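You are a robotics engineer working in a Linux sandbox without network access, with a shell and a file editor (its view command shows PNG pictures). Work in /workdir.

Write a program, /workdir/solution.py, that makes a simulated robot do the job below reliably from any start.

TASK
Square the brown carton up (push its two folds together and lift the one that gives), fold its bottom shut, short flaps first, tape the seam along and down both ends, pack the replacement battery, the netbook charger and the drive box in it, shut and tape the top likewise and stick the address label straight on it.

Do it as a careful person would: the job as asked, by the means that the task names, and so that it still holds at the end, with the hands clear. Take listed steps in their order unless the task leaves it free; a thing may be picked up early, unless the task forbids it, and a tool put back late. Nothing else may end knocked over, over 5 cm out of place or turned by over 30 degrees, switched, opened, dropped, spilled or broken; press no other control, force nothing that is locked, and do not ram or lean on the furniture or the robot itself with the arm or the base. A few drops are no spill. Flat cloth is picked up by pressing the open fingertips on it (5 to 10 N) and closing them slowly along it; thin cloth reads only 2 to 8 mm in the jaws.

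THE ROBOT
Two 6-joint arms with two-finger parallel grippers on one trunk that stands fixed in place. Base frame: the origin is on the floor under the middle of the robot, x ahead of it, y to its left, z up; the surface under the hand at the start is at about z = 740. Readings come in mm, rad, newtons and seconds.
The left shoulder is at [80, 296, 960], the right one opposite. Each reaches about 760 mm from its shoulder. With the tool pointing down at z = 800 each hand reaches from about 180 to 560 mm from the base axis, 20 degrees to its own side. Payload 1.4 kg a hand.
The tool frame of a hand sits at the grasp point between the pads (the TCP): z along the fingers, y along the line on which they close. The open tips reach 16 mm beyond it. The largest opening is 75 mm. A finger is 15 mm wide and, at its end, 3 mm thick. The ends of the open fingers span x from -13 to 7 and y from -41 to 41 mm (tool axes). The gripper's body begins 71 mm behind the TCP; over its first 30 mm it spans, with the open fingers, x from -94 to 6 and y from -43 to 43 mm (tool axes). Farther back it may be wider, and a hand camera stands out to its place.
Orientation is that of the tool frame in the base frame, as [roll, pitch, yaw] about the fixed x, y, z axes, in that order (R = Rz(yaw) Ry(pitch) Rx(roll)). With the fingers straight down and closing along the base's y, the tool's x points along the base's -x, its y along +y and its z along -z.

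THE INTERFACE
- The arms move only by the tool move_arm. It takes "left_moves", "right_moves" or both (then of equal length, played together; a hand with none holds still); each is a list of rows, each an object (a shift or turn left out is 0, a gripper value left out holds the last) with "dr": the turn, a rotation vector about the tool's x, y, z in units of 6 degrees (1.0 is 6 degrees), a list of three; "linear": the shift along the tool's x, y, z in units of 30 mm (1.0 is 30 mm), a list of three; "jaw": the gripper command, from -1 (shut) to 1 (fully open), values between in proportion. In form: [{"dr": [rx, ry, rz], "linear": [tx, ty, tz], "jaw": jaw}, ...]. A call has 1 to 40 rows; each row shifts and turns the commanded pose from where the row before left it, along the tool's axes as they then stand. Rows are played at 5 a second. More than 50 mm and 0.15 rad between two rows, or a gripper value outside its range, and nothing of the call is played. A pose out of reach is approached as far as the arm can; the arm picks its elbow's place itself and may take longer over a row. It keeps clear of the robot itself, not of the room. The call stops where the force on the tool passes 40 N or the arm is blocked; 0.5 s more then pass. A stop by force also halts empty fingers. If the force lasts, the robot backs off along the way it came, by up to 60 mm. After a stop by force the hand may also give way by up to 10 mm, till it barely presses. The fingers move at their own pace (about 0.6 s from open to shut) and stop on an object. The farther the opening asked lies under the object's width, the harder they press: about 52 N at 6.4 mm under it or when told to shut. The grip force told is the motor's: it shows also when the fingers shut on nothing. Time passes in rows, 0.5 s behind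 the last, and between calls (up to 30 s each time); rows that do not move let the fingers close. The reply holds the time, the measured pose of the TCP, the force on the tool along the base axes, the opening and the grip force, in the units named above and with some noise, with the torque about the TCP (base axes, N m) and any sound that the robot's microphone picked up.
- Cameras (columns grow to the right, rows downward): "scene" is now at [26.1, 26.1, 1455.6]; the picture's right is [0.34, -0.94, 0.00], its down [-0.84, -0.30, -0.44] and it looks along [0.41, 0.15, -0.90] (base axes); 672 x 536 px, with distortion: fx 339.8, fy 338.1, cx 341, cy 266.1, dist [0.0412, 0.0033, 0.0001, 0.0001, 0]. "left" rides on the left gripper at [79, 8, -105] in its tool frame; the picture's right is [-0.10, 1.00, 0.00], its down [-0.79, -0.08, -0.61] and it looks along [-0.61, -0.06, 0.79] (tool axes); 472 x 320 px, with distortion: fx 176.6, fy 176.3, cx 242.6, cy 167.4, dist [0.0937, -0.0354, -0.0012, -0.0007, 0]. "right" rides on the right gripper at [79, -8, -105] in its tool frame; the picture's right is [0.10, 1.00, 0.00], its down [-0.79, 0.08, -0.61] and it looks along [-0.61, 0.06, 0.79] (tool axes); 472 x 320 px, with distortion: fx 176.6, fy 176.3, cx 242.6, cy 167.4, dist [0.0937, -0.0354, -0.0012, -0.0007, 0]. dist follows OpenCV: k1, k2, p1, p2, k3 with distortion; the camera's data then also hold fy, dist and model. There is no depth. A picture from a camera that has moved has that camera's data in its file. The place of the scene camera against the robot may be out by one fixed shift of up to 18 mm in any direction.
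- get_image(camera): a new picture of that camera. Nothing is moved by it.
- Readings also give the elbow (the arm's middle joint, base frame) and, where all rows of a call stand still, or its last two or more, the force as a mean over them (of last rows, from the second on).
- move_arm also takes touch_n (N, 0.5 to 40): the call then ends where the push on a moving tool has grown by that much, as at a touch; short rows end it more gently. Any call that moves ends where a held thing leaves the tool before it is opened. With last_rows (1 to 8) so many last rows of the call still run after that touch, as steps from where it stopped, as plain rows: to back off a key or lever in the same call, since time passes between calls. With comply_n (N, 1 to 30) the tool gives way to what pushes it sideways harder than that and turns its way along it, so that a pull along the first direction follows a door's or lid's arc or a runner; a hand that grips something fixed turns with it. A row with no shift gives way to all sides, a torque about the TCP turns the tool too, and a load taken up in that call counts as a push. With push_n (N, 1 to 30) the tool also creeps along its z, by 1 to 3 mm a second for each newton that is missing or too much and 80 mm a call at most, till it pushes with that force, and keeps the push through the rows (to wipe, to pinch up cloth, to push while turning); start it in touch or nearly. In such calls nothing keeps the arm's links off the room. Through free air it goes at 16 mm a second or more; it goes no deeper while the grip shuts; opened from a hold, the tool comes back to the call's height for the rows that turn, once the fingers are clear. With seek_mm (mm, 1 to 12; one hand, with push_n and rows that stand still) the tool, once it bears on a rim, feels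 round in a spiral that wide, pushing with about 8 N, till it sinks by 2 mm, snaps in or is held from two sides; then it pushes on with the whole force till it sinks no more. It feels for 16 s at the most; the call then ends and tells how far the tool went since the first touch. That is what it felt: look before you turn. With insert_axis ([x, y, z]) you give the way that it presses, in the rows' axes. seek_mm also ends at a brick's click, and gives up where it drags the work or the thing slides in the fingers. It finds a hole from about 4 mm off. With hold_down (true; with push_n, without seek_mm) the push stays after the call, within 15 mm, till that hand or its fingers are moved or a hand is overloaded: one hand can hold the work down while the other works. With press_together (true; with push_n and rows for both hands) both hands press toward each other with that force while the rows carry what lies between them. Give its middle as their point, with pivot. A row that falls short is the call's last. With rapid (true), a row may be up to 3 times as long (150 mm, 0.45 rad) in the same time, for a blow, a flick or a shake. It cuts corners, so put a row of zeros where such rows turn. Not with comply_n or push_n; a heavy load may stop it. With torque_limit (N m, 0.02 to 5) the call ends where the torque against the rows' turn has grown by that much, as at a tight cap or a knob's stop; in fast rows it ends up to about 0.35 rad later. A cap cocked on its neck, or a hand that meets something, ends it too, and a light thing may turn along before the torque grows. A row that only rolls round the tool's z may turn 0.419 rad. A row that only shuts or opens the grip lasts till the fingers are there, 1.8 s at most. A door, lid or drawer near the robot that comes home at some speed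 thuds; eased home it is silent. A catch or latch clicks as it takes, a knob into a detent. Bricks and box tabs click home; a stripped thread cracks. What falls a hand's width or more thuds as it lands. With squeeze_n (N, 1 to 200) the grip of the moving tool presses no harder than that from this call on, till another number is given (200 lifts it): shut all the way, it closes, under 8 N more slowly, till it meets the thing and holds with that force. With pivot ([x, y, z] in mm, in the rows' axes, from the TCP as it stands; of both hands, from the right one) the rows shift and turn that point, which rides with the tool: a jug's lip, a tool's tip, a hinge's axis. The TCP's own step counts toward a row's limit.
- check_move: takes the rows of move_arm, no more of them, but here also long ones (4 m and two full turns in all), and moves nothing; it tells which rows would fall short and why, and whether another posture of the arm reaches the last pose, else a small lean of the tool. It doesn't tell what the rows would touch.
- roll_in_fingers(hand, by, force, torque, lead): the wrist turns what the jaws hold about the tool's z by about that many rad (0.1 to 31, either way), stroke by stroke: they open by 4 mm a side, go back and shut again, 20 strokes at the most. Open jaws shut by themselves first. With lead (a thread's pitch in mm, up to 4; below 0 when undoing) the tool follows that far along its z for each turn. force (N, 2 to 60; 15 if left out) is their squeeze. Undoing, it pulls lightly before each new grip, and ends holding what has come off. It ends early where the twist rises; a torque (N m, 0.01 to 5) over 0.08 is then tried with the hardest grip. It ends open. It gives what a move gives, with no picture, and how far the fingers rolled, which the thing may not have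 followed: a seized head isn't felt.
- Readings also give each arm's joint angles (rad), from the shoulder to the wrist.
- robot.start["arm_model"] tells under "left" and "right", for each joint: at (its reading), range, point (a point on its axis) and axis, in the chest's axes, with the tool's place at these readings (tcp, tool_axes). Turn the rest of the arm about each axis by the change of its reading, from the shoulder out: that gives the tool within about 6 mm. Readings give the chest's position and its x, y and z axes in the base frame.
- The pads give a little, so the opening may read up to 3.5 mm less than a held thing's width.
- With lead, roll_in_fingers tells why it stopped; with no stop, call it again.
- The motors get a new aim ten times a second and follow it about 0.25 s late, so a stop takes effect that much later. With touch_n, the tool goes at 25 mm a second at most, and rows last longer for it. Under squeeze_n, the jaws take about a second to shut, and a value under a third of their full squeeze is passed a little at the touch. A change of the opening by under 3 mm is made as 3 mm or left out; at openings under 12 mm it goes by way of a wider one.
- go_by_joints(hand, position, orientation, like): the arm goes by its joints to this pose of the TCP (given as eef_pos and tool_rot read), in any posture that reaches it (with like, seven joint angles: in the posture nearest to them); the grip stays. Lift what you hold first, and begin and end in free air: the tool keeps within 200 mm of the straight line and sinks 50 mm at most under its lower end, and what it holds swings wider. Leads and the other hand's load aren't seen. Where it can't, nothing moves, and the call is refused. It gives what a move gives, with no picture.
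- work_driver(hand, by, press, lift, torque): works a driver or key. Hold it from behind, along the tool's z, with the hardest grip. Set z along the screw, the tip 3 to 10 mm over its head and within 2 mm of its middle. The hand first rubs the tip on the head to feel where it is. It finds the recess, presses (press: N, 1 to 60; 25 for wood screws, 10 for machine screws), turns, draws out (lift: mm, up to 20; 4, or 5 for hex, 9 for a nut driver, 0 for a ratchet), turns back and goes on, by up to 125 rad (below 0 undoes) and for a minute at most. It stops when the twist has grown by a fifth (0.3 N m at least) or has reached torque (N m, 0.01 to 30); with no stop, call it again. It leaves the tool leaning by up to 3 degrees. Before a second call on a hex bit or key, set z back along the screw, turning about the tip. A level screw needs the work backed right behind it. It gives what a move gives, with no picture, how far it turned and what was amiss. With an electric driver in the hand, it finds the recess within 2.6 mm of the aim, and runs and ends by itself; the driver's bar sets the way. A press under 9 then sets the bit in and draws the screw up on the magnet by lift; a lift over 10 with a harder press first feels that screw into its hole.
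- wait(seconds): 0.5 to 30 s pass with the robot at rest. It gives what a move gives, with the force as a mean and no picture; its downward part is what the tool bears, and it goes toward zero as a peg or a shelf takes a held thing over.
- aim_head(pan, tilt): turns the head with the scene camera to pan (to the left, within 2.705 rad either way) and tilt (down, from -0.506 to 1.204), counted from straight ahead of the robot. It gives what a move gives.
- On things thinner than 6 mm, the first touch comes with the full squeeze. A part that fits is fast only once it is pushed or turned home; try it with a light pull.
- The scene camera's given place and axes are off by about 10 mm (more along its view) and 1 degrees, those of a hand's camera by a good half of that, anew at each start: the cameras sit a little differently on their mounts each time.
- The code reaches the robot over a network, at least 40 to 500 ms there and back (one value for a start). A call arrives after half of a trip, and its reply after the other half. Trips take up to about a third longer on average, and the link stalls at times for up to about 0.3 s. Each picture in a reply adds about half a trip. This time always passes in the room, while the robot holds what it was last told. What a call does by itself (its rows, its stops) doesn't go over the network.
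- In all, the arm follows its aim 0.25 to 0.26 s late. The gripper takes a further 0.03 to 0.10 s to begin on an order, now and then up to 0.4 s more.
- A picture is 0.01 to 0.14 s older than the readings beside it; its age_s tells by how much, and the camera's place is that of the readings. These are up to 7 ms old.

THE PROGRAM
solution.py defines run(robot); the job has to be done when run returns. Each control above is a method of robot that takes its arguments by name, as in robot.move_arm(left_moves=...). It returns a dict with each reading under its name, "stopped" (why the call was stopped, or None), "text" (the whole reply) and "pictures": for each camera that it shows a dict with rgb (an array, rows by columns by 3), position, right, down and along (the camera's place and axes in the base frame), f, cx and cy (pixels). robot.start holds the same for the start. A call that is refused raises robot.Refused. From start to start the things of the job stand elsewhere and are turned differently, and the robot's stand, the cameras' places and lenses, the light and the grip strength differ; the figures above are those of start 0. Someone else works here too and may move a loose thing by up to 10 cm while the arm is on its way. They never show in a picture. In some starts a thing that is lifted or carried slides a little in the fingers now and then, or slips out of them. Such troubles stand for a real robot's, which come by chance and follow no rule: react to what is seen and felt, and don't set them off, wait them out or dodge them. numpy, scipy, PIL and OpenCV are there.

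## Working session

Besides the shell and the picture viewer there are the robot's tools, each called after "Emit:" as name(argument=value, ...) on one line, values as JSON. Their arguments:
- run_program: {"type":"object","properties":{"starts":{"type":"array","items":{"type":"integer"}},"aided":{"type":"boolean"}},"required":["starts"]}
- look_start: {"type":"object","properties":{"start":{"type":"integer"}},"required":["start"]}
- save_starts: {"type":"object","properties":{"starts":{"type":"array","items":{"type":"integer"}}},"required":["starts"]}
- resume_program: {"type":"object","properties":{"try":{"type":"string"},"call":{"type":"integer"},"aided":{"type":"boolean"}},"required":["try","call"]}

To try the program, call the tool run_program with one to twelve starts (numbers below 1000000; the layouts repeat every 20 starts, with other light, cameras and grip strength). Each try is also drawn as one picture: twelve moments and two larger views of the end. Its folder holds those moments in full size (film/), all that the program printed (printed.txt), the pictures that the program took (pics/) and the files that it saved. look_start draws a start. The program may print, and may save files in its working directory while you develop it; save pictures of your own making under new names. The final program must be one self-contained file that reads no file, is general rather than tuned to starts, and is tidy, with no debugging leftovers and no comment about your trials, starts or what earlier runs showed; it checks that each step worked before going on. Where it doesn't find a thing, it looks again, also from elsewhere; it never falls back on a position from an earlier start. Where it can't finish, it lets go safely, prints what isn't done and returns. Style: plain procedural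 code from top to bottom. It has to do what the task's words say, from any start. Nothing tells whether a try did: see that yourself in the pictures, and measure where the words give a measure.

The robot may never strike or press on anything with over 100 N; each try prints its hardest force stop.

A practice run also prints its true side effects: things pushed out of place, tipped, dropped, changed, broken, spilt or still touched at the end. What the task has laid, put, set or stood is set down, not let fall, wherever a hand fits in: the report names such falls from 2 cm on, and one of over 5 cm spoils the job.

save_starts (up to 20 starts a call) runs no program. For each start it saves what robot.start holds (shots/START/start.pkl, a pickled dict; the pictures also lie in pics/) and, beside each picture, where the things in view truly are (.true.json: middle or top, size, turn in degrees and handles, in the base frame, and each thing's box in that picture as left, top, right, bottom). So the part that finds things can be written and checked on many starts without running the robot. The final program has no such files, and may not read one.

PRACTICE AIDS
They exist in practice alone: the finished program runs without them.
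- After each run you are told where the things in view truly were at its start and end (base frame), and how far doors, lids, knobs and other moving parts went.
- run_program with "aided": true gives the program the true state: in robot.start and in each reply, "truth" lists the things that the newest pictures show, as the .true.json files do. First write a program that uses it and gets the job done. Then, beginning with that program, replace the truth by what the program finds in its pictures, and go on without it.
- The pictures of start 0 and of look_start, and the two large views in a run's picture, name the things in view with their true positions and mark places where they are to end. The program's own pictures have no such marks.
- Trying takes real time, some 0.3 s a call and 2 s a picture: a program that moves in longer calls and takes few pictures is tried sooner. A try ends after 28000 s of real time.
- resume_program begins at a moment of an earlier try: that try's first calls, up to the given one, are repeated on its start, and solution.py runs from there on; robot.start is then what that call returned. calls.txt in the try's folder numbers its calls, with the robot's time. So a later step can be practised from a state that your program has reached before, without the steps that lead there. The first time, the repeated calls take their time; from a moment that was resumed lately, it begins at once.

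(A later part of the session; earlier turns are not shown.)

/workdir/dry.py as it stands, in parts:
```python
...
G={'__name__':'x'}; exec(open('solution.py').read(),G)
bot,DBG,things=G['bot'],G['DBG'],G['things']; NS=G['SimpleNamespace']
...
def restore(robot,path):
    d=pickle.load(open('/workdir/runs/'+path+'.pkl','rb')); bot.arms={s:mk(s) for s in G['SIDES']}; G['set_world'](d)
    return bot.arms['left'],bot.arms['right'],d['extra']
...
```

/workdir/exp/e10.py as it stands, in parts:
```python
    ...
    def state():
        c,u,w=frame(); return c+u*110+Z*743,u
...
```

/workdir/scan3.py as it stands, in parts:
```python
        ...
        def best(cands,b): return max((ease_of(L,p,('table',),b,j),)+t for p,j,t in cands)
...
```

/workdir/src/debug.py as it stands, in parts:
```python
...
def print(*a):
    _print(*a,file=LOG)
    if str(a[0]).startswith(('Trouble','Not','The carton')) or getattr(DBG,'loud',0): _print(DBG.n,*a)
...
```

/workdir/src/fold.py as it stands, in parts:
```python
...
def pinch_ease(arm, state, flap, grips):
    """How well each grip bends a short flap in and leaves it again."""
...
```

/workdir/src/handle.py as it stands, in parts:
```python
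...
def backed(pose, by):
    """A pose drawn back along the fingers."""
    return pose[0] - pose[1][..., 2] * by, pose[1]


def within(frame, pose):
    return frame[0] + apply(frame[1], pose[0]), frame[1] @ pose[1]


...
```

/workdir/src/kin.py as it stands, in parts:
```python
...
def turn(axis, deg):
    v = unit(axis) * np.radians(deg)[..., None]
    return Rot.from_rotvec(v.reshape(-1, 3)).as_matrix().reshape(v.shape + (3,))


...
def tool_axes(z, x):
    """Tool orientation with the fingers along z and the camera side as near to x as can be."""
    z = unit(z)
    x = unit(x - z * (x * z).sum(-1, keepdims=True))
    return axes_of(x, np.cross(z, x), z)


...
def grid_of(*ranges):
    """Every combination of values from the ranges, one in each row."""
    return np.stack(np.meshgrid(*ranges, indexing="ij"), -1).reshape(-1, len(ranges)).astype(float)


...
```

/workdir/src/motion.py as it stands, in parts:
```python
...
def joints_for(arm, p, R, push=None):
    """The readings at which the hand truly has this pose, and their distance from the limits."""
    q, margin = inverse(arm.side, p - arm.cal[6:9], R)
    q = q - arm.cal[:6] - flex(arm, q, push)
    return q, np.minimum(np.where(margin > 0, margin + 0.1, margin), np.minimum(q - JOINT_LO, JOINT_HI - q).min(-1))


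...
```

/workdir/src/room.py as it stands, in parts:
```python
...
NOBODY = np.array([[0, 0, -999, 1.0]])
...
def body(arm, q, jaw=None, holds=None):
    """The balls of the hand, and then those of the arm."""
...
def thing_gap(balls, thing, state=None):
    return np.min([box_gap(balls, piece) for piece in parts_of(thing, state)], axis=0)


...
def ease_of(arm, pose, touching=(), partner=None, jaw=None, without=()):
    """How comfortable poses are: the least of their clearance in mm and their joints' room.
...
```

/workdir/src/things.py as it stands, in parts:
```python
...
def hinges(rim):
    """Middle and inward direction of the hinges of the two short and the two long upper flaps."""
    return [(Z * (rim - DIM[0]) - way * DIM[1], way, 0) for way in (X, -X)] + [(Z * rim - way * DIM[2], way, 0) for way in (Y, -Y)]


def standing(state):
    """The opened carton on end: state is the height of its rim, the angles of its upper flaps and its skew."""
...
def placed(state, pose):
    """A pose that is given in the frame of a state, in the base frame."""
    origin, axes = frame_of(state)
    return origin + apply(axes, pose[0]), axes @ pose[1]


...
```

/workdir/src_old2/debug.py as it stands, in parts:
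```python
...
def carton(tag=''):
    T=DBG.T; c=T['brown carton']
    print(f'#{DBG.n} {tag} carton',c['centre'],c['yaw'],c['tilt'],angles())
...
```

```bash
cd /workdir && cat src/handle.py
```

```text
# ---------------------------------------------------------------- finding, sliding and carrying things

def refit(view, thing, widest):
    """Fit a thing to a view, looking for it farther and farther off. Tells the share of its edges that fit."""
    expected, found = thing.state.copy(), []
    spread = vec(12, 12, 8, 0.01, 4, 4, 8, 8, 3)[:len(expected)]
    for reach, turns in ((0, ()), (35, np.arange(-20, 21, 4)), (125, np.arange(-48, 49, 6)), (300, np.arange(-90, 90, 7.5))):
        if reach <= widest and (not found or max(fit for fit, _ in found) < 0.64):
            thing.state = expected.copy()
            if reach:
                search(view, thing, expected[0] + vec(-reach, reach), expected[1] + vec(-reach, reach), expected[2] + turns)
            fit = adjust([view], [thing], [(thing.state, thing.state.copy(), spread)], (8, 5, 3))[0]
            found.append((fit - min(apart(thing.state, expected), 120) / 1500, thing.state))
    fit, thing.state = max(found, key=lambda one: one[0])
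    if fit<0.6 or len(found)>1 or not callable(thing.model) and fit<0.7: print('   fit',thing.name,view.camera,*['%.2f'%f for f,_ in found],thing.state)
    if fit < 0.42:
        thing.state = expected
    return fit


def locate(name, camera="scene"):
    """Find a thing anew, also where it has been moved. Tells how far it lay from where it was thought to be."""
    thing = things[name]
    expected = thing.state.copy()
    if camera == "scene" or refit(look(camera), thing, 125) < 0.42:
        park(*[arm for arm in bot.arms.values() if not len(arm.holds)])
        if refit(look("scene"), thing, 300) < 0.42:
            raise Trouble("the %s is not to be seen" % name)
        if camera != "scene":
            return np.inf
    return apart(thing.state, expected)


def still_there(name):
    """Whether a thing is where it was, as far as it shows past the arms. If not, it is found anew; a false alarm is kept in mind."""
    thing = things[name]
    expected = thing.state.copy()
    refit(look("scene"), thing, 125)
    seen, thing.state = thing.state, expected
    if min(apart(seen, expected), apart(seen, thing.mirage)) < 12:
        return True
    if locate(name) < 12:
        thing.mirage = seen
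    return False


def has_changed(before):
    """Whether the picture shows the carton as it is now thought to be, rather than as it was before. It is found anew."""
    park(*bot.arms.values())
    view, after = look("scene"), things["carton"]
    fit = refit(view, after, 125)
    things["carton"] = before
    if fit < 0.55 and refit(view, before, 125) > max(fit + 0.1, 0.5):
        return False
    things["carton"] = after
    if fit < 0.42:
        locate("carton")
    return True


def look_round():
    """See whether things are still where they were, and find those that have been moved or have fallen."""
    park(*bot.arms.values())
    view = look("scene")
    for thing in things.values():
        expected = thing.state.copy()
        if thing.name == "carton":
            refit(view, thing, 125)
        elif refit(view, thing, 0) > 0.5 or refit(view, thing, 125) < 0.6 or apart(thing.state, expected) < 12:
            thing.state = expected
        else: print('moved',thing.name,expected,thing.state)


def apart(a, b):
    """The distance between two states, with a degree counted as 1.5 mm."""
    return size((a[..., :3] - b[..., :3]) * vec(1, 1, 1.5))


def tip_pose(point, R, at=TIP):
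    return point - apply(R, at), R


def backed(pose, by):
    """A pose drawn back along the fingers."""
    return pose[0] - pose[1][..., 2] * by, pose[1]


def within(frame, pose):
    return frame[0] + apply(frame[1], pose[0]), frame[1] @ pose[1]


def raised(pose, by):
    return pose[0] + Z * by, pose[1]


def reach(arm, pose):
    travel(arm, pose)
    settle(arm)


def press(arm, path, push, **options):
    """Follow a path in touch with something."""
    return follow((arm, path, push), learn=False, **options)


def leave(*moves):
    """Stop pushing and leave from where the hands have got to. Each move is an arm and its shift."""
    poses = [pose_of(arm) for arm, _ in moves]
    follow(*[(arm, [(p, R)] * 2 + line((p, R), (p + by, R), 12), np.zeros(3)) for (arm, by), (p, R) in zip(moves, poses)], learn=False)


def let_off(arm, by):
    leave((arm, by))


def tools(tilts, turns=30, rolls=30):
    """Tool orientations at these angles from straight down, leaning to all sides and rolled all ways."""
    return np.array([turn(Z, az) @ turn(-Y, tilt) @ turn(Z, roll) @ tool_axes(-Z, X) for tilt in tilts
                     for az in (range(0, 360, turns) if tilt else (0,)) for roll in range(0, 360, rolls)])


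def tilt_of(R):
    return np.degrees(np.arccos(np.clip(-R[..., 2, 2], -1, 1)))


def states_between(a, b, step=8.0):
    return a[:3] + (b[:3] - a[:3]) * np.r_[0, eased(int(apart(a, b) / step) + 2)][:, None]


def way_round(a, b, step=8.0):
    """States along which the standing carton is slid from one to another, on a curve that clears what stays in its place."""
    footprint = balls_of([part(Z * 50, (113, 73, 25), CARD)], 20)
    straight, bulges = states_between(a, b, step), grid_of(range(-90, 31, 30), range(-60, 61, 30), (0,))
    if room_for(straight, footprint)[0].min() > 22:
        return straight
    ways = straight + bulges[:, None] * np.sin(np.linspace(0, np.pi, len(straight)))[:, None]
    return max(ways, key=lambda way: min(room_for(way[1:-1], footprint)[0].min(), on_table(way).min() - 50, 22) - size(way - straight).max() / 20)


def rub(moves, force):
    """Press fingertips on a thing, take it along and leave it. Each move is an arm and its poses."""
    def nearer(arm, end):
        p, R = pose_of(arm)
        return arm.goal[0] + (end[0] - p) * vec(1, 1, 0), turn(Z, np.degrees(rotvec(end[1] @ R.T)[2])) @ arm.goal[1]

    follow(*[(arm, line(arm.goal, raised(path[0], 8), 10)) for arm, path in moves])
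    follow(*[(arm, line(arm.goal, path[0], 4) + path[:1] * 2, -Z * force) for arm, path in moves], learn=False)
    follow(*[(arm, path, (unit(path[-1][0] - path[0][0] + 1e-6) / 2 - Z) * force) for arm, path in moves], learn=False)
    for _ in range(2):
        follow(*[(arm, line(arm.goal, nearer(arm, path[-1]), 4), arm.push) for arm, path in moves], learn=False)
    follow(*[(arm, [pose_of(arm)] * 2, -Z * force * 0.8) for arm, _ in moves], learn=False)
    leave(*[(arm, Z * 50) for arm, _ in moves])


def on_spots(spots, R):
    """The poses of all these orientations with the lowest edge of the fingertips on each of some spots."""
    return tuple(np.concatenate(one) for one in zip(*[tip_pose(spot + Z * 7.5 * np.abs(R[:, 2, :1]), R) for spot in spots]))


def slide(name, goal, spots, jaw, force=5, R=tools((0, 15, 30, 42))):
    """Slide a thing to a goal state by pressing the fingertips on one of some spots of its top."""
    thing = things[name]
    flat = thing.model is MODELS[name]
    poses = on_spots(spots, R[np.abs(R[:, 2, 1]) * jaw < 1])
    for _ in range(3):
        ends = placed(np.array([thing.state[:3], goal[:3]])[:, None], poses)
        ease = {side: np.min([ease_of(arm, raised(ends, z), (name, "table"), NOBODY, jaw) for z in (0, 50)], axis=(0, 1)).clip(None, 20) - tilt_of(poses[1]) / 8
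                for side, arm in bot.arms.items()}
        arm = bot.arms[max(SIDES, key=lambda side: ease[side].max())]
        pose = picked(poses, ease[arm.side].argmax())
        if ease[arm.side].max() < -4:
            raise Trouble("the %s is out of reach" % name)
        park(other(arm))
        arm.jaw = jaw
        reach(arm, raised(placed(thing.state, pose), 50))
        if locate(name, arm.side) > 25 if flat else not still_there(name):
            continue
        way = states_between if flat or thing.model is lying else way_round
        rub([(arm, [placed(state, pose) for state in way(thing.state, goal)])], force)
        thing.state[:3] = goal[:3]; cshow('slid',DBG.aid)
        locate(name, arm.side if flat else "scene")
        if apart(thing.state, goal) < 14:
            break


def item_grips(name, tilts=range(-45, 46, 15), shifts=(0,)):
    """Poses of a hand that holds an item across its width, in the item's frame."""
    flip, tilt, shift = grid_of((1, -1), tilts, shifts).T
    R = turn(Y, tilt) @ tool_axes(-Z, X * flip[:, None])
    height = 4 + 7.5 * np.abs(R[:, 2, 0]) + max(0, 2 * MODELS[name][0][2][2] - 22)
    return tip_pose(np.c_[shift, 0 * shift, height] + R[:, :, 2] * vec(8, 0, 0), R)


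def open_for(name):
    return min(75, 2 * MODELS[name][0][2][1] + 20)


def held_balls(model, grip, spacing=28):
    balls = balls_of(model, spacing)
    return np.c_[(balls[:, :3] - grip[0]) @ grip[1], np.full(len(balls), 2.0)]


def grip_seen(arm, name, grip, cameras):
    """The hand's pose in the frame of what it holds, as some cameras show it: the thing may have slid between the pads."""
    views, (p, R) = [look(camera) for camera in cameras], pose_of(arm)

    def slid(by):
        return shifted(grip, np.r_[grip[1] @ by[:3], grip[1] @ np.radians(by[3:])])

    def model(by):
        at, axes = slid(by)[0], R @ slid(by)[1].T
        return [(p + axes @ (middle - at) - Z * TABLE, axes @ own, *rest) for middle, own, *rest in MODELS[name]]

    thing = SimpleNamespace(model=model, state=np.zeros(9))
    free = [(thing.state, 0, vec(1e-3, 1e-3, 1e-3, 6, 0.7, 5, 0.7, 4, 0.7))] + [(view.nudge, 0, 2 * NUDGE_SPREAD) for view in views]
    fits = adjust(views, [thing], free, (9, 6, 4, 3))
    print('   in hand',name,cameras,np.round(fits,2),thing.state[3:]); DBG.held=thing
    return slid(thing.state[3:]) if max(fits) > 0.4 else grip


def take(arm, name, grip, jaw, widths, squeeze, load):
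    """Grip a thing. Tells whether it is in the hand; it is not if it had been moved or the jaws missed it."""
    thing = things[name]
    arm.jaw = jaw
    reach(arm, backed(placed(thing.state, grip), 55))
    if locate(name, arm.side) > 20:
        return False
    pose = placed(thing.state, grip)
    go(arm, *backed(pose, 30), step=10)
    stopped = go(arm, *pose, step=7)
    settle(arm)
    set_jaw(arm, 0, squeeze_n=squeeze)
    print('take',name,arm.side,arm.width)
    if stopped or np.abs(arm.width - widths).min() > 5:
        set_jaw(arm, jaw)
        go(arm, *backed(pose, 55), step=10, learn=False)
        return False
    arm.holds, arm.load = held_balls(MODELS[name], grip), (load[0], (load[1] - grip[0]) @ grip[1])
    arm.held = SimpleNamespace(name=name, state=things.pop(name).state, grip=grip, jaw=jaw, width=arm.width)
    return True


def dropped(arm):
    """Note that what the hand held now lies somewhere under it, on the table or in the open carton. Tells its name."""
    held, carton = arm.held, things["carton"]
    p, R = pose_of(arm)
    axes = R @ held.grip[1].T
    p = p - axes @ held.grip[0]
    origin, carton_axes = frame_of(carton.state)
    inside = carton.model is standing and carton.state[3] < 120 and (np.abs((p - origin) @ carton_axes)[:2] < HALF[:2]).all()
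    if held.name not in ITEMS or not inside:
        new_thing(held.name, *p[:2], np.degrees(np.arctan2(axes[1, 0], axes[0, 0])))
    arm.held, arm.holds, arm.load = None, (), None
    return held.name


def set_down(arm, pose, jaw):
    """Lower what the hand holds from a little above a pose till it rests, and open the jaws."""
    go(arm, *raised(pose, 2), step=6, learn=False)
    arm.load = None
    press(arm, [raised(pose, 1), pose, pose], np.zeros(3))
    arm.held, arm.holds = None, ()
    set_jaw(arm, jaw)


def put_down(arm, goal):
    """Lay what the hand holds on the table."""
    held = arm.held
    travel(arm, raised(placed(goal, held.grip), 40))
    pose = placed(goal, grip_seen(arm, held.name, held.grip, (arm.side,)))
    go(arm, *raised(pose, 20), step=8)
    settle(arm)
    set_down(arm, pose, held.jaw)
    new_thing(held.name, *goal)
    go(arm, *backed(pose, 55), step=10)
    locate(held.name, arm.side); tshow(held.name)


WEIGHTS = {"battery": 3.0, "charger": 1.8, "drive box": 1.3}


def take_item(arm, name, grip):
    half = MODELS[name][0][2]
    return take(arm, name, grip, open_for(name), 2 * half[1:] - 1, 14 if name == "drive box" else 35, (WEIGHTS[name], Z * half[2]))


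def grip_ease(arm, name, states, grips, without=()):
    """The ease of each grip on an item in each state."""
    poses = placed(states[:, None], grips)
    return np.minimum(*[ease_of(arm, pose, ("table",), NOBODY, open_for(name), without + (name,)) for pose in (poses, backed(poses, 55))])


def fetch_nearer(name):
    """Slide an item that no grip reaches to where one does."""
    now, balls = things[name].state, balls_of(MODELS[name])
    states = now + grid_of(range(-135, 76, 15), range(-75, 76, 15), (0,))
    ease = np.min([np.max([grip_ease(arm, name, states, item_grips(name)).max(1) for arm in bot.arms.values()], axis=0),
                   on_table(placed_balls(states, balls)).min(1) + 20] + [
                   gaps(placed_balls(on_way, balls), skip=(name, "table")).min(1) + 5 for on_way in (states, (states + now) / 2)], axis=0)
    slide(name, states[np.argmax(np.minimum(ease, 20) - apart(states, now) / 20)], [Z * 2 * MODELS[name][0][2][2]], 0)


def hindrance(name, states):
    """How much an item lies in the way of later steps, for each of its states."""
    return sum(np.clip(5 - item_gap(name, states, zone) / 7, 0, 5) for zone in bot.needed)


def awkwardness(name, states):
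    """How hard it will be for the left hand to take an item for packing, beside the carton as it then stands."""
    new_thing("open carton", *bot.packing, 94, 0, 0, 0, 0, 0, model=standing)
    ease = [grip_ease(bot.arms["left"], name, states, grips, ITEMS + ("carton",)).max(1) for grips in (bot.packing_grips[name], item_grips(name))]
    del things["open carton"]
    return 5 * (ease[0] < 10) + 8 * (np.maximum(*ease) < 10)


def best_move(name, zone, handy, movable):
    """The best way to put an item down outside a zone: score, arm, grip and goal. The movable items may have to give way."""
    grips, now = item_grips(name), things[name].state
    states = grid_of(np.arange(bot.table[0] + 12, 600, 25), np.arange(bot.table[1] - 14, -400, -24), now[2] + np.arange(-90, 91, 15))
    states = states[(item_gap(name, states, zone) > 16) & (apart(states, now) > 20)]
    spread = placed_balls(states, balls_of(MODELS[name], 50))
    room = gaps(spread, skip=movable + (name, "table")).min(1)
    cost = apart(states, now) / 100 + np.clip(50 - room, 0, 30) / 6 + sum(3 * (thing_gap(spread, things[item]).min(1) < 35) for item in movable)
    cost += 99 * ((room < 20) | (on_table(spread).min(1) < -12)) + (0 if handy else hindrance(name, states))
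    states, cost = (a[np.argsort(cost)[:min(1200, (cost < 99).sum())]] for a in (states, cost))
    if handy:
        cost += sum(40 * (grip_ease(bot.arms["left"], name, states, some, movable).max(1) < 10) for some in (handy, grips))
    else:
        cost += awkwardness(name, states)
    options = [(-np.inf, None, None, None)]
    for arm in bot.arms.values():
        here = np.minimum(grip_ease(arm, name, now[None], grips)[0], 18)
        if here.max() > 2 and len(states):
            some = picked(grips, here > 2)
            ease = np.minimum(grip_ease(arm, name, states, some, movable), here[here > 2])
            score = ease * 0.7 - 100 * (ease < 2) - cost[:, None] - tilt_of(some[1]) / 12
            i, k = np.unravel_index(score.argmax(), score.shape)
            options.append((score[i, k], arm, picked(some, k), states[i]))
    return max(options, key=lambda option: option[0])


def move_item(name, zone, handy=None, movable=()):
    """Put an item down outside a zone; if there is room, also off the places needed later and where it is handy for packing.

    With handy, some grips, it goes where the left hand can take it by one of these, or else at all."""
    for _ in range(6):
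        score, arm, grip, goal = best_move(name, zone, handy, movable)
        if arm is None:
            print('fetch',name,things[name].state)
            fetch_nearer(name)
            continue
        print('move',name,round(score),arm.side,things[name].state.round(),goal.round(),tilt_of(grip[1]).round(),movable)
        if score < -70:
            raise Trouble("no room for the " + name)
        now = things[name].state[None]
        if not handy and item_gap(name, now, zone) > 10 and hindrance(name, goal[None]) > hindrance(name, now) - 2:
            return
        place = placed_balls(goal, balls_of([part(Z, MODELS[name][0][2] + vec(12, 20, 0), UNSEEN)], 14))
        in_way = [item for item in movable if item_gap(item, things[item].state[None], place) < 10]
        if in_way or movable and grip_ease(arm, name, goal[None], stacked([grip])) < 5:
            for item in in_way:
                move_item(item, np.vstack([zone, place]))
            movable = ()
            continue
        park(other(arm))
        if take_item(arm, name, grip):
            go(arm, *raised(arm.goal, 45), step=10)
            put_down(arm, goal)
            return
    raise Trouble("the %s could not be moved" % name)


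def items_after(name):
    return tuple(item for item in ITEMS[ITEMS.index(name) + 1:] if item in things)


def item_gap(name, states, zone):
    """How far an item lies from the low balls of a zone, for each of its states."""
    low = zone[zone[:, 2] - zone[:, 3] < TABLE + 45]
    cells = np.unique((low[:, :2] / 14).round(), axis=0) * 14
    origin, axes = frame_of(states)
    x, y = np.moveaxis(np.abs((cells - origin[:, None, :2]) @ axes[:, :2, :2]) - MODELS[name][0][2][:2], -1, 0)
    return corner_gap(x, y).min(1)


def clear(zone):
    """Move the items out of a zone."""
    for name in ITEMS:
        if name in things and item_gap(name, things[name].state[None], zone)[0] < 10:
            move_item(name, zone)
```

```bash
cd /workdir && cat src/tape.py src/room.py
```

```text
# ---------------------------------------------------------------- taping
# The tape is laid along +x of the standing carton's frame: up the first end wall, over the top and down the last.

ROLLER = vec(141, -50.3, 29)        # its middle, in the gun's frame
UP_THE_FIRST_END = [(-140, -36, 78, 0, 0), (-134, -36, 78, 0, 0), (-126, -36, 78, 1, 0), (-125, -36, 78, 6, 0), (-125, -26, 76, 6, 1),
                    (-125, -13, 74, 5, 1), (-126, -11, 73, 0, 1), (-126, 18, 72, 0, 0), (-102, 19, 70, 0, 0), (-97, 13, 70, 0, -1),
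                    (-95, 12, 69, 1, -6), (-85, 12, 68, 1, -11)]
ALONG_THE_TOP = [(-55, 12, 65, 1, -11), (-20, 12, 60, 1, -11), (20, 12, 54, 1, -11)]
DOWN_THE_LAST_END = [(60, 12, 49, 1, -11), (85, 12, 45, 1, -10), (98, 12, 44, 1, -6),
                     (100, 13, 43, 0, -1), (112, 17, 42, 0, 0), (130, 12, 42, 0, 0), (129, -14, 42, 0, 0), (125, -17, 42, -1, 0),
                     (125, -19, 42, -5, 0), (125, -32, 43, -5, -1), (125, -44, 44, -5, -1), (126, -42, 46, -1, 0), (127, -40, 58, -1, 0),
                     (135, -40, 72, 0, 0), (160, -35, 72, 0, 0)]


def gun_grip(lean, camera_side, x):
    """A hand's pose on the gun's handle, in the gun's frame."""
    return vec(x, -18, 29), tool_axes(turn(-Y, lean) @ -Z, X * camera_side)


TURNING_GRIPS = [gun_grip(lean, -1, -52) for lean in (0, 10, -10, 20, 30)]
ASTRIDE = np.array([turn(Y, lean) @ tool_axes(-Z, X * side) for lean in range(-45, 46, 15) for side in (1, -1)])     # a finger on each long flap


def rolling(grip, roller, elevation):
    """The hand that holds the gun with its roller at a place and its handle raised by an angle."""
    axes = turn(-Y, elevation) @ axes_of(-X, Z, Y)
    return roller + axes @ (grip[0] - ROLLER), axes @ grip[1]


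def tape_poses(grip, top):
    """The hand at the turning points of a run of tape."""
    return [rolling(grip, vec(x, 0, top + z), elevation) for x, z, elevation in (
        (-138, -40, 78), (-125, -40, 78), (-125, 12, 72), (-85, 12, 68), (-30, 12, 61), (20, 12, 54), (100, 12, 44), (125, 12, 43), (125, -48, 44), (135, -48, 72))]


def with_gun(grip):
    return imagined(bot.arms["right"], holds=held_balls(MODELS["gun"], grip, 40), jaw=22)


def holding_push(state, top, first):
    """The holding hand pushes against the roller, lest the carton tip. It needs more to hold the flaps down too, and on the empty carton."""
    return frame_of(state)[1] @ vec(-1.5 if first else 3, 0, -9 - 4 * first - 3 * (top > 120))


def holder(state, top, grip, first):
    """The ease and the pose of the left hand that holds the carton down for the first or the second half of the run."""
    if first:
        tilt, camera_side, along = grid_of(range(15, 61, 5), (1, -1), range(0, 81, 10)).T
        poses = tip_pose(np.c_[along, 0 * along, top + 0 * along], turn(Y, tilt) @ tool_axes(-Z, X * camera_side[:, None]))
    else:
        R = tools((20, 35, 50, 62), 30, 45)
        poses = tip_pose(np.repeat([vec(x, -54, top) for x in (-85, -60, -30, 0)], len(R), 0), np.tile(R, (4, 1, 1)))
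    arm, stages = with_gun(grip), tape_poses(grip, top)
    partner = body(arm, joints_for(arm, *placed(state, stacked(stages[:4] if first else stages[5:])))[0]).reshape(-1, 4)
    ease = np.minimum(*[ease_of(bot.arms["left"], placed(state, raised(poses, z)), (), partner, 40 * first, ITEMS + ("carton", "gun")) for z in (0, 50)])
    ease = np.min([ease, box_gap(balls_at(poses, HAND), part(Z * top / 2, (113, 73, top / 2), CARD)).min(1) + 5,
                   pressing_ease(bot.arms["left"], placed(state, poses), holding_push(state, top, first))], axis=0)
    k = np.argmax(np.minimum(ease, 15) - tilt_of(poses[1]) / 10)
    return ease[k], (poses[0][k], poses[1][k])


def work_place():
    """Where the long flaps are best folded and taped, and the grip on the gun for it."""
    states = grid_of(range(380, 501, 15), range(-200, 141, 20), range(140, 181, 5))
    clear, in_way = room_for(states, balls_of([part(Z * 40, (113, 73, 40), CARD)]))
    grips = [gun_grip(lean, 1, -38) for lean in (0, 10, 20)]
    ease = np.array([least_ease(with_gun(grip), states, tape_poses(grip, 164) + tape_poses(grip, 97), 22, (), ("gun",)) for grip in grips])
    score = np.minimum(np.minimum(ease.max(0), clear - 5), 20) - in_way / 2 - np.abs(states[:, 2] - 150 - states[:, 1].clip(0) / 6) / 12
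    score -= (states[:, 1] + 350 - bot.table[1]).clip(0) / 30
    options, flat = [], things["carton"]
    for _ in range(40):
        k = score.argmax()
        grip = grips[ease[:, k].argmax()]
        new_thing("carton", *states[k], model=taped(94))
        rest = min([label_plan()[0] + 5] + [holder(states[k], top, grip, first)[0] for first in (True, False) for top in (164, 97)])
        options.append((min(ease[:, k].max(), clear[k], rest, 14) - len(options) / 20, states[k], grip,ease[:,k],clear[k],rest))
        score = score - (14 - min(rest, 14)) * np.exp(-apart(states, states[k]) / 25) / 2 - 99 * (apart(states, states[k]) == 0)
        if options[-1][0] > 12:
            break
    things["carton"] = flat
    print('work',len(options),*[max(options, key=lambda option: option[0])[i] for i in (1,3,4,5)])
    return max(options, key=lambda option: option[0])[1:3]


def lifting_ease(states, grip):
    poses = placed(states, grip)
    return np.minimum(*[ease_of(bot.arms["right"], pose, ("table",), NOBODY, 50, ITEMS + ("gun", "carton")) for pose in (poses, backed(poses, 55))])


def turning_ease(states):
    """For each of the turning grips, how well it takes the gun to each of some states."""
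    return np.array([np.minimum(lifting_ease(states, grip), lifting_ease(things["gun"].state[None], grip)) for grip in TURNING_GRIPS])


def ready_place():
    """Where the gun is laid, turned to the left, so that the hand can take it the way it needs for taping."""
    home = things["gun"].state
    states = home + grid_of(range(-120, 61, 15), range(-60, 61, 15), range(20, 111, 10))
    balls = placed_balls(states, balls_of(MODELS["gun"], 40))
    work = part(vec(*bot.work[:2], TABLE), (150, 120, 99), CARD, 1, turn(Z, bot.work[2]))
    ease = np.min([lifting_ease(states, bot.grip), turning_ease(states).max(0), box_gap(balls, work).min(1),
                   gaps(balls, skip=ITEMS + ("gun", "carton", "table")).min(1), on_table(balls).min(1) + 40,
                   balls[..., 1].min(1) - home[1] + 195], axis=0)
    k=np.argmax(np.minimum(ease, 20) - apart(states, home) / 30); print('ready',home,states[k],ease[k],turning_ease(states[k][None])[:,0])
    return states[np.argmax(np.minimum(ease, 20) - apart(states, home) / 30)]


def take_gun(grip):
    left, right = bot.arms.values()
    park(left)
    if not any(take(right, "gun", grip, 50, vec(21.5), 200, (4.5, vec(20, 0, 29))) for _ in range(4)):
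        raise Trouble("the tape gun could not be gripped")
    go(right, *raised(right.goal, 40), step=8)


def turn_gun(goal):
    """Lay the gun down in another state. Tells the one that it was in."""
    right = bot.arms["right"]
    clear(placed_balls(goal, balls_of(MODELS["gun"])))
    take_gun(TURNING_GRIPS[np.minimum(turning_ease(goal[None]), 25).argmax()])
    state = right.held.state
    put_down(right, goal)
    return state


def roll(state, top, grip, stops, off):
    """Take the roller through stops: its place along the seam and over the top, the handle's rise, and its push along and up.

    off is by how much the roller has been found to run beside its command; it is kept up to date, and so is the carton's place.
    The tape is heard to rip off its roll while it is being laid; this is counted for each end and for the top."""
    right = bot.arms["right"]
    for last, stop in zip(stops, stops[1:]):
        (origin, axes), push = frame_of(state), vec(stop[3], 0, stop[4])
        steps = np.linspace(last[:3], stop[:3], int(size((vec(*stop) - last)[:3] * vec(1, 1, 2)) / 5) + 3)[1:]
        path = [placed(state, rolling(grip, vec(x, 0, top + z) - off, elevation)) for x, z, elevation in steps]
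        bot.heard = ""
        stopped = follow((right, path, axes @ push), learn=False, rest=2)
        bot.rips[1 + (stop[0] > 120) - (stop[0] < -120)] += bot.heard.count("rip")
        bot.rips[1] *= "snap" not in bot.heard or stop[0] > 125
        p, R = pose_of(right)
        error = (p + R @ right.point - origin) @ axes - vec(stop[0], 0, top + stop[1])
        print('  ',stop[:2],error.round(),(felt(right)@axes).round())
        if stopped or size(error) > 22:
            raise Trouble("the tape gun ran off its way")
        off += 0.5 * error * (np.abs(push) < 3)
        state[:2] += axes[:2, 0] * error[0] * 0.5 * (abs(push[0]) >= 3)


def can_be_taped(state, top):
    return apart(state, bot.work) < 14 or 2 < min(least_ease(with_gun(bot.grip), state[None, :3], tape_poses(bot.grip, top), 22, (), ("gun",))[0],
                                                  *[holder(state[:3], top, bot.grip, first)[0] for first in (True, False)])


def tape():
    """Hold the long flaps shut and run a strip of tape along their seam and down both ends."""
    left, right = bot.arms.values()
    carton = things["carton"]
    carton.state[2] = facing(bot.work, carton.state)[2]
    top, grip = carton.state[3] + 3, bot.grip
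    if not can_be_taped(carton.state, top):
        clear(swept(carton.state, bot.work, (113, 73, 30)))
        slide("carton", bot.work, [Z * (top + 12)], 60, 4, ASTRIDE)
    take_gun(grip)
    for _ in range(3):
        state = carton.state[:3].copy()
        if not can_be_taped(state, top):
            raise Trouble("the carton is out of the tape gun's reach")
        first, second = (placed(state, holder(state, top, grip, first)[1]) for first in (True, False))
        travel(right, placed(state, rolling(grip, vec(-150, 0, top + 25), 75)))
        left.jaw = 50
        reach(left, raised(first, 58))
        if still_there("carton"):
            break
    else:
        raise Trouble("the carton does not stay in its place")
    go(left, *raised(first, 36), step=8)
    left.jaw = 30
    stopped = follow((left, line(left.goal, first, 5), -Z * 7), ramp=50, learn=False) or press(left, [first] * 5, holding_push(state, top, True), slack=True); brief(left); print(tilt_of(first[1]),(first[0]-frame_of(state)[0])@frame_of(state)[1]); cshow('held',DBG.aid)
    if stopped or lag(left) > 14:
        raise Trouble("the long flaps could not be held shut")
    carton.state[6:8] = 90
    settle(right)
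    grip = grip_seen(right, "gun", grip, ("right", "left", "scene")); heldshow()
    right.point = (ROLLER - grip[0]) @ grip[1]
    for x, z in ((-150, -56), (-140, -36)):
        go(right, *placed(state, rolling(grip, vec(x, 0, top + z), 78)), step=7)
    brief(right); settle(right, within=3); brief(right)
    off = np.zeros(3)
    roll(state, top, grip, UP_THE_FIRST_END, off)
    snap('left','t1')
    let_off(left, Z * 45)
    left.jaw = 0
    park(left)
    roll(state, top, grip, UP_THE_FIRST_END[-1:] + ALONG_THE_TOP, off)
    reach(left, raised(second, 30))
    go(left, *second, step=6, learn=False)
    press(left, [second] * 5, holding_push(state, top, False), slack=True); brief(left); print(tilt_of(second[1]),(second[0]-frame_of(state)[0])@frame_of(state)[1])
    roll(state, top, grip, ALONG_THE_TOP[-1:] + DOWN_THE_LAST_END, off)
    right.point = TIP
    let_off(left, Z * 50)
    park(left)
    carton.state[:3] = state
    right.held.grip = grip
    put_down(right, right.held.state); print('rips',bot.rips)
    if (bot.rips < (1, 5, 2)).any():
        raise Trouble("the tape did not stick all the way")
    bot.rips[:] = 0
    new_thing("carton", *state, model=taped(top - 3))
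    locate("carton")

# ---------------------------------------------------------------- keeping clear of things

HAND = np.array([(-12, 22, -86, 26), (-12, -22, -86, 26), (-72, 22, -86, 26), (-72, -22, -86, 26), (-44, 0, -125, 36),
                 (20, 0, -128, 10), (48, 0, -124, 10), (90, 0, -112, 21)], float)     # balls: tool x, y, z, radius
FINGER = np.array([(0, 2, 10, 6), (-4, 3, -3, 8), (-10, 5, -20, 12), (-16, 8, -38, 16), (-10, 14, -58, 17),
                   (-40, 10, -60, 15)], float)
CHEST = part((0, 0, 800), (163, 435, 63), UNSEEN)
SHOULDERS = np.array([(52, 300, 957, 71), (52, -300, 957, 71)], float)
NECK = part((0, 0, 1200), (45, 45, 300), UNSEEN, 30)
PARKED = vec(-0.95, 0.0, 1.25, 1.2, np.pi / 2, 0)
NOBODY = np.array([[0, 0, -999, 1.0]])


def hand_balls(jaw, holds=()):
    """Balls that cover the fingers (the first twelve), what they hold and the hand, in the tool's axes."""
    finger = FINGER + vec(0, jaw / 2, 0, 0)
    return np.vstack([finger, finger * vec(1, -1, 1, 1), np.reshape(holds, (-1, 4)), HAND])


def balls_at(pose, balls):
    return with_radii(pose[0][..., None, :] + balls[:, :3] @ back(pose[1]), balls[:, 3])


def body(arm, q, jaw=None, holds=None):
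    """The balls of the hand, and then those of the arm."""
    p, R, pts, axes = forward(arm.side, q + arm.cal[:6])
    hand = hand_balls(arm.jaw if jaw is None else jaw, arm.holds if holds is None else holds)
    shoulder, elbow, wrist, knuckle = (pts[..., i, :] for i in (1, 2, 3, 4))
    along = (245 * (wrist - elbow) + 60 * np.cross(axes[..., 2, :], wrist - elbow)) / (245 ** 2 + 60 ** 2)
    links = [knuckle, knuckle + axes[..., 4, :] * (50 if arm.side == "left" else -50), elbow]
    links += [wrist - along * d for d in range(0, 251, 50)] + [elbow + (shoulder - elbow) * u for u in (0.25, 0.5)]
    middles = np.concatenate([p[..., None, :] + hand[:, :3] @ back(R), np.stack(links, -2)], -2) + arm.cal[6:9]
    return with_radii(middles, np.r_[hand[:, 3], 40, 36, 55, [42] * 6, 45, 45])


def corner_gap(a, b):
    return np.where((a > 0) & (b > 0), np.sqrt(a * a + b * b), np.maximum(a, b))


def box_gap(balls, box):
    """Each ball's distance from a part."""
    x, y, z = np.moveaxis(np.abs((balls[..., :3] - box[0]) @ box[1]) - box[2], -1, 0)
    return corner_gap(corner_gap(x + box[4], y + box[4]) - box[4], z) - balls[..., 3]


def ball_gap(a, b):
    """Each of the balls a's distance from the nearest of the balls b."""
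    square = (a[..., :3] ** 2).sum(-1)[..., None] + (b[..., :3] ** 2).sum(-1)[..., None, :] - 2 * a[..., :3] @ back(b[..., :3])
    return (np.sqrt(np.maximum(square, 0)) - b[..., None, :, 3]).min(-1) - a[..., 3]


def thing_gap(balls, thing, state=None):
    return np.min([box_gap(balls, piece) for piece in parts_of(thing, state)], axis=0)


def imagined(arm, **changes):
    return SimpleNamespace(**{**vars(arm), **changes})


def other(arm):
    return bot.arms["right" if arm.side == "left" else "left"]


def gaps(balls, partner=NOBODY, skip=()):
    """Each ball's distance from the table, the things on it, the trunk and the other arm."""
    gap = np.minimum(np.minimum(box_gap(balls, CHEST), box_gap(balls, NECK)), ball_gap(balls, partner) - 25)
    if "table" not in skip:
        gap = np.minimum(gap, balls[..., 2] - balls[..., 3] - TABLE)
    for thing in things.values():
        if thing.name not in skip:
            gap = np.minimum(gap, thing_gap(balls, thing))
    return gap


def trunk_gap(arm, q, jaw=None):
    """How far the arm is from where the robot, which goes by its readings, would take it for touching the trunk."""
    jaw = arm.jaw if jaw is None else jaw
    balls = body(imagined(arm, cal=np.zeros(15)), q, jaw, [(-79, y, -60, 19) for y in (10 + jaw / 2, -10 - jaw / 2)])
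    return np.minimum(box_gap(balls, CHEST).min(-1), ball_gap(balls[..., :24, :], SHOULDERS).min(-1))


def ease_of(arm, pose, touching=(), partner=None, jaw=None, without=()):
    """How comfortable poses are: the least of their clearance in mm and their joints' room.

    The fingers and what they hold may be at the things named in touching; those named in without don't count."""
    q, margin = joints_for(arm, *pose)
    ease = np.array(np.degrees(margin) * 1.5 - 50 * (margin < 0))
    balls = body(arm, q[margin >= 0], jaw)
    partner = body(other(arm), other(arm).q) if partner is None else partner
    near = 12 + len(arm.holds)
    gap = np.minimum(gaps(balls[:, :near], partner, touching + without).min(-1), gaps(balls[:, near:], partner, without).min(-1))
    ease[margin >= 0] = np.min([ease[margin >= 0], gap, trunk_gap(arm, q[margin >= 0], jaw) - 5], axis=0)
    return ease[()]


def pressing_ease(arm, pose, push):
    """How well the hand can push with a force: the robot refuses an aim that is near its chest or far from the hand."""
    q = joints_for(arm, *pose)[0]
    aim = q + extra_aim(arm, q, push)
    return np.minimum(trunk_gap(arm, aim, 30), 45 + 4 * size(push) - size(forward(arm.side, aim)[0] - forward(arm.side, q)[0]))


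def joint_steps(vias, step):
    """Joint angles along straight legs from via to via, about step rad apart."""
    legs = []
    for a, b in zip(vias, vias[1:]):
        length = np.abs((b - a) * vec(1.5, 1.5, 1.2, 1, 1, 0.7)).max()
        legs.append(a + (b - a) * eased(int(np.ceil(length / step)) + 1)[:, None])
    return np.vstack(legs)


def wrist_reach(q):
    """How far the wrist lies ahead of the shoulder's upright axis; the arm can't follow a pose across it."""
    return forward("left", q * vec(0, 1, 1, 1, 1, 1))[2][..., 4, 0] - 60


def route(arm, goal, want=30.0):
    """Joint angles along a way to the goal angles that keeps clear, or None."""
    start = joints_for(arm, *arm.goal)[0]
    partner = body(other(arm), other(arm).q)

    def clearance(q):
        return np.concatenate([gaps(body(arm, q), partner), trunk_gap(arm, q)[..., None]], -1)

    def lifted(q):
        p, R = forward(arm.side, q)[:2]
        return inverse(arm.side, p + chance.uniform((-20, -30, 20), (60, 30, 140)), R)[0]

    ends = [(q, clearance(q)) for q in (start, goal)]
    chance, up = np.random.default_rng(0), vec(0, -0.3, -0.1, 0.1, 0, 0)
    lowest = np.maximum(JOINT_LO + 0.1, vec(-9, -9, 0.45, -9, -9, -9))
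    least, best = np.inf, None
    for trial in range(600):
        if trial == 0:
            vias = []
        elif trial < 8:
            vias = [(start + goal) / 2 + up * trial / 2] if trial % 2 else [start + up * trial / 3, goal + up * trial / 3]
        elif trial % 6 == 3:
            vias = [lifted(start), lifted(goal)]
            vias.insert(1, (vias[0] + vias[1]) / 2 + up * chance.uniform(0, 2))
        elif trial % 3 == 2 and len(best) > 2:
            vias = [q + chance.normal(0, 0.12, 6) for q in best[1:-1]]
        else:
            vias = [start + (goal - start) * u + up * chance.uniform(0, 2) + chance.normal(0, min(0.15 + trial / 400, 0.7), 6)
                    for u in ((0.5,), (0.15, 0.85))[trial % 2]]
        vias = [start] + [np.clip(q, lowest, JOINT_HI - 0.1) for q in vias] + [goal]
        qs = joint_steps(vias, 0.09)
        allowed = np.minimum(*[gap - 3 + 25 * np.abs(qs - q).max(1)[:, None] for q, gap in ends])
        lack = max((np.minimum(allowed, want) - clearance(qs)).max(), 100 - wrist_reach(qs).min())
        if lack < least:
            least, best = lack, vias
        if least <= trial / 25 and least < want - 8:
            return joint_steps(best, 0.085)
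    return None


def travel(arm, pose):
    """Take a hand through free air to a pose. If it ends far from its aim, the robot's aim is no longer the one assumed."""
    goal, margin = joints_for(arm, *pose)
    for trial in range(3):
        qs = route(arm, goal) if margin > 0 else None
        if qs is None:
            raise Trouble("the %s arm finds no free way" % arm.side)
        stopped = follow((arm, list(zip(*true_pose(arm.side, qs + flex(arm, qs), arm.cal))), np.zeros(3)))
        if not stopped and (np.abs(arm.bias).max() < 0.05 or trial):
            return
        if bot.reply["stopped"]:
            break
        if not stopped:
            take_aim(arm, False)
    raise Trouble("the %s arm was stopped on its way: %s" % (arm.side, stopped))


def park(*arms):
    for arm in arms:
        if np.abs(arm.q - PARKED).max() > 0.15:
            travel(arm, true_pose(arm.side, PARKED, arm.cal))
```

```bash
cd /workdir && export OMP_NUM_THREADS=1 OPENBLAS_NUM_THREADS=1 && cat > t74.py <<'E'
import sys,pickle,glob,numpy as np,time
exec(open('dry.py').read().split("DBG.dry=1")[0])
globals().update({k:v for k,v in G.items() if k not in('print','__name__')})
def comps(arm,state,flap,grips,B=57):
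    hinge, inward, _ = hinges(state[3])[flap]
    others = SimpleNamespace(state=state, model=[piece for k, piece in enumerate(standing(state[3:])) if k // 3 != flap])
    out=[]
    for angle, drawn in ((0, 50), (0, 0), (30, 0), (30, 50), (B, 0)):
        poses = placed(state, within((hinge, turn(np.cross(Z, inward), angle)), backed(grips, drawn)))
        q,m=joints_for(arm,*poses)
        g=thing_gap(body(arm, q, 36), others)
        out.append([np.degrees(m)*1.5, ease_of(arm, poses, (), NOBODY, 36, ("carton",)), g.min(-1)+4, g.argmin(-1)])
    return np.array(out)
for s in (41,42,43,48,49,50):
    restore(None,f'090_start{s}/ck_4'); carton=things['carton']
    camera_side, lean, shift = grid_of((1, -1), range(-45, 46, 15), range(-40, 41, 20)).T
    grips = np.c_[0 * shift, shift, 0 * shift + 50], turn(X, lean) @ tool_axes(-Z, Y * camera_side[:, None])
    print(s,carton.state.round())
    for flap in (0,1):
        for side,arm in bot.arms.items():
            c=comps(arm,carton.state,flap,grips); e=c[:,1:3].min((0,1)); sc=e.clip(None,18)-abs(lean)/15-abs(shift)/20; k=sc.argmax()
            if e[k]>-20: print('  ',flap,side,f'{e[k]:.0f}({camera_side[k]:.0f},{lean[k]:.0f},{shift[k]:.0f})',c[:,:,k].round().astype(int).tolist())
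E
python t74.py; grep -n "def hinges" -A28 src/things.py
```

```text
41 [403. 139. -90. 161.  -5.   3.   1.  -4.   6.]
   0 left 6(-1,30,0) [[61, 61, 49, 7], [77, 77, 46, 13], [65, 65, 24, 13], [46, 46, 32, 10], [38, 38, 6, 17]]
   1 left 11(-1,15,-20) [[15, 15, 40, 0], [31, 31, 43, 4], [80, 80, 29, 12], [66, 66, 36, 1], [64, 64, 11, 17]]
42 [380. -69. -94. 161.  -0.   1.   2.  -3.   7.]
   0 left -3(-1,45,20) [[84, 84, 49, 8], [93, 93, 34, 19], [57, 57, 18, 13], [37, 37, 19, 10], [0, 0, -3, 21]]
   0 right 7(-1,30,0) [[33, 33, 47, 7], [48, 48, 44, 10], [95, 95, 24, 13], [93, 93, 33, 10], [56, 56, 7, 17]]
   1 left -7(1,45,-40) [[11, 11, 3, 6], [3, 3, -5, 9], [9, 9, -6, 9], [13, 13, -2, 6], [21, 21, -7, 9]]
   1 right -2(-1,45,20) [[72, 72, 49, 2], [69, 69, 35, 19], [60, 60, 18, 12], [57, 57, 19, 4], [32, 32, -2, 20]]
43 [ 345. -132.  -89.  161.    1.   -2.    3.  -12.    8.]
   0 right 12(-1,15,-20) [[24, 24, 37, 6], [40, 40, 40, 10], [86, 86, 27, 13], [74, 74, 33, 7], [52, 52, 12, 17]]
   1 right 2(-1,30,20) [[63, 63, 65, 1], [77, 77, 36, 19], [65, 65, 30, 19], [44, 44, 43, 4], [36, 36, 2, 21]]
48 [ 361.   81. -106.  161.   -2.    1.   -0.   -7.    3.]
   0 left 5(-1,30,0) [[67, 67, 51, 7], [82, 82, 46, 13], [77, 77, 25, 13], [58, 58, 33, 10], [39, 39, 5, 17]]
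   1 left 11(-1,15,-20) [[26, 26, 41, 0], [42, 42, 44, 4], [84, 84, 30, 12], [69, 69, 38, 1], [58, 58, 11, 17]]
49 [380. -31. -76. 161.   5.   1.   2.  -8.   4.]
   0 right 11(-1,15,-20) [[11, 11, 38, 6], [28, 28, 42, 10], [84, 84, 28, 13], [71, 71, 35, 7], [68, 68, 12, 17]]
   1 right 8(-1,30,0) [[67, 67, 48, 1], [82, 82, 44, 4], [65, 65, 23, 12], [46, 46, 32, 4], [36, 36, 8, 17]]
50 [315. 135. -89. 161.  -5.   2.   6. -11.   2.]
   0 left -3(-1,30,20) [[60, 60, 62, 7], [69, 69, 37, 19], [61, 61, 32, 19], [39, 39, 41, 10], [30, 30, -3, 21]]
   1 left 13(-1,15,-20) [[26, 26, 34, 0], [42, 42, 38, 4], [77, 77, 25, 12], [75, 75, 31, 1], [42, 42, 13, 17]]
41:def hinges(rim):
42-    """Middle and inward direction of the hinges of the two short and the two long upper flaps."""
43-    return [(Z * (rim - DIM[0]) - way * DIM[1], way, 0) for way in (X, -X)] + [(Z * rim - way * DIM[2], way, 0) for way in (Y, -Y)]
44-
45-
46-def standing(state):
47-    """The opened carton on end: state is the height of its rim, the angles of its upper flaps and its skew."""
48-    rim, skew, parts = state[0], turn(Z, -state[5]), []
49-    for k, (hinge, inward, _) in enumerate(hinges(rim)):
50-        hinge, inward = (hinge, skew @ inward) if k < 2 else (skew @ hinge, inward)
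51-        wall = 2 * (hinge[2] - rim + HALF[2])
52-        panels = [(hinge, *flap_axes(inward, state[1 + k]), DIM[5 + k // 2], DIM[3 + k // 2]), (hinge, -Z, inward, wall, DIM[7 + k // 2]),
53-                  (hinge - Z * wall, -Z, inward, DIM[5 + k // 2], DIM[3 + k // 2])]
54-        parts += [part(start + along * length / 2, (length / 2, half, 1.5), CARD, axes=axes_of(along, np.cross(face, along), face))
55-                  for start, along, face, length, half in panels[:2 + int(rim > 120)]]
56-    return parts
57-
58-
59-def lying(state):
60-    """The same carton on its side, with the flaps of its state toward -y and the middle of its lowest wall as its place."""
61-    shift, over = turn(Z, -state[5]) @ Y * 71.5 + Y * 1.5 - Z * (state[0] - HALF[2]), turn(X, 90)
62-    return [(over @ (middle + shift), over @ axes, *rest) for middle, axes, *rest in standing(state)]
63-
64-
65-def taped(rim):
66-    return standing([rim, 90, 90, 90, 90, 0])
67-
68-
69-def new_thing(name, *state, model=None):
```

```bash
cd /workdir && export OMP_NUM_THREADS=1 OPENBLAS_NUM_THREADS=1 && cat > t74.py <<'E'
import sys,pickle,glob,numpy as np,time
exec(open('dry.py').read().split("DBG.dry=1")[0])
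globals().update({k:v for k,v in G.items() if k not in('print','__name__')})
for s in range(40,52):
    restore(None,f'090_start{s}/ck_4'); carton=things['carton']
    camera_side, lean, shift, up = grid_of((1, -1), range(-48, 49, 8), range(-48, 49, 12),(50,56)).T
    grips = np.c_[0 * shift, shift, up], turn(X, lean) @ tool_axes(-Z, Y * camera_side[:, None])
    out=[]
    for flap in (0,1):
      for B in (57,50):
        G['BROKEN']=B; best=[]
        for side,arm in bot.arms.items():
            e=pinch_ease(arm,carton.state,flap,grips); sc=e.clip(None,18)-abs(lean)/15-abs(shift)/20-(up-50)/3; k=sc.argmax(); best.append((sc[k],f'{flap}{side[0]}:{e[k]:.0f}({camera_side[k]:.0f},{lean[k]:.0f},{shift[k]:.0f},{up[k]:.0f})'))
        out.append(max(best)[1])
    print(s,carton.state[:3].round(),*out)
E
python t74.py; grep -n "^DIM" src/things.py
```

```text
40 [399. 112. -90.] 0l:6(-1,32,0,50) 0l:22(-1,24,0,50) 1l:11(-1,16,-12,50) 1l:22(-1,24,0,50)
41 [403. 139. -90.] 0l:8(-1,32,0,50) 0l:22(-1,24,0,50) 1l:14(-1,16,-12,56) 1l:22(-1,24,0,50)
42 [380. -69. -94.] 0r:11(-1,24,-12,50) 0r:21(-1,24,0,50) 1r:-0(-1,40,36,50) 1r:18(-1,32,12,56)
43 [ 345. -132.  -89.] 0r:13(-1,8,-24,50) 0r:21(-1,24,0,50) 1r:5(-1,40,12,56) 1r:20(-1,24,0,50)
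44 [357. -53. -73.] 0r:14(-1,16,-12,56) 0r:22(-1,24,0,50) 1r:8(-1,32,0,50) 1r:22(-1,24,0,50)
45 [316. -95. -73.] 0r:16(-1,8,-24,50) 0r:22(-1,24,0,50) 1r:8(-1,32,0,50) 1r:22(-1,24,0,50)
46 [363. -32. -74.] 0r:11(-1,16,-12,50) 0r:22(-1,24,0,50) 1r:10(-1,32,0,50) 1r:22(-1,24,0,50)
47 [361. -48. -75.] 0r:11(-1,16,-12,50) 0r:20(-1,24,0,50) 1r:9(-1,32,0,50) 1r:19(-1,24,0,50)
48 [ 361.   81. -106.] 0l:8(-1,24,-12,50) 0l:22(-1,24,0,50) 1l:13(-1,8,-24,50) 1l:21(-1,24,0,50)
49 [380. -31. -76.] 0r:11(-1,16,-12,50) 0r:22(-1,24,0,50) 1r:10(-1,32,0,50) 1r:21(-1,24,0,50)
50 [315. 135. -89.] 0l:2(-1,40,24,50) 0l:19(-1,24,12,50) 1l:15(-1,8,-24,50) 1l:18(-1,24,0,50)
51 [ 424. -122.  -90.] 0r:11(-1,16,-12,50) 0r:20(-1,24,0,50) 1r:9(-1,32,0,50) 1r:19(-1,24,0,50)
38:DIM = vec(4, 111.5, 71.5, 67, 108, 72, 71, 70, 113)
```

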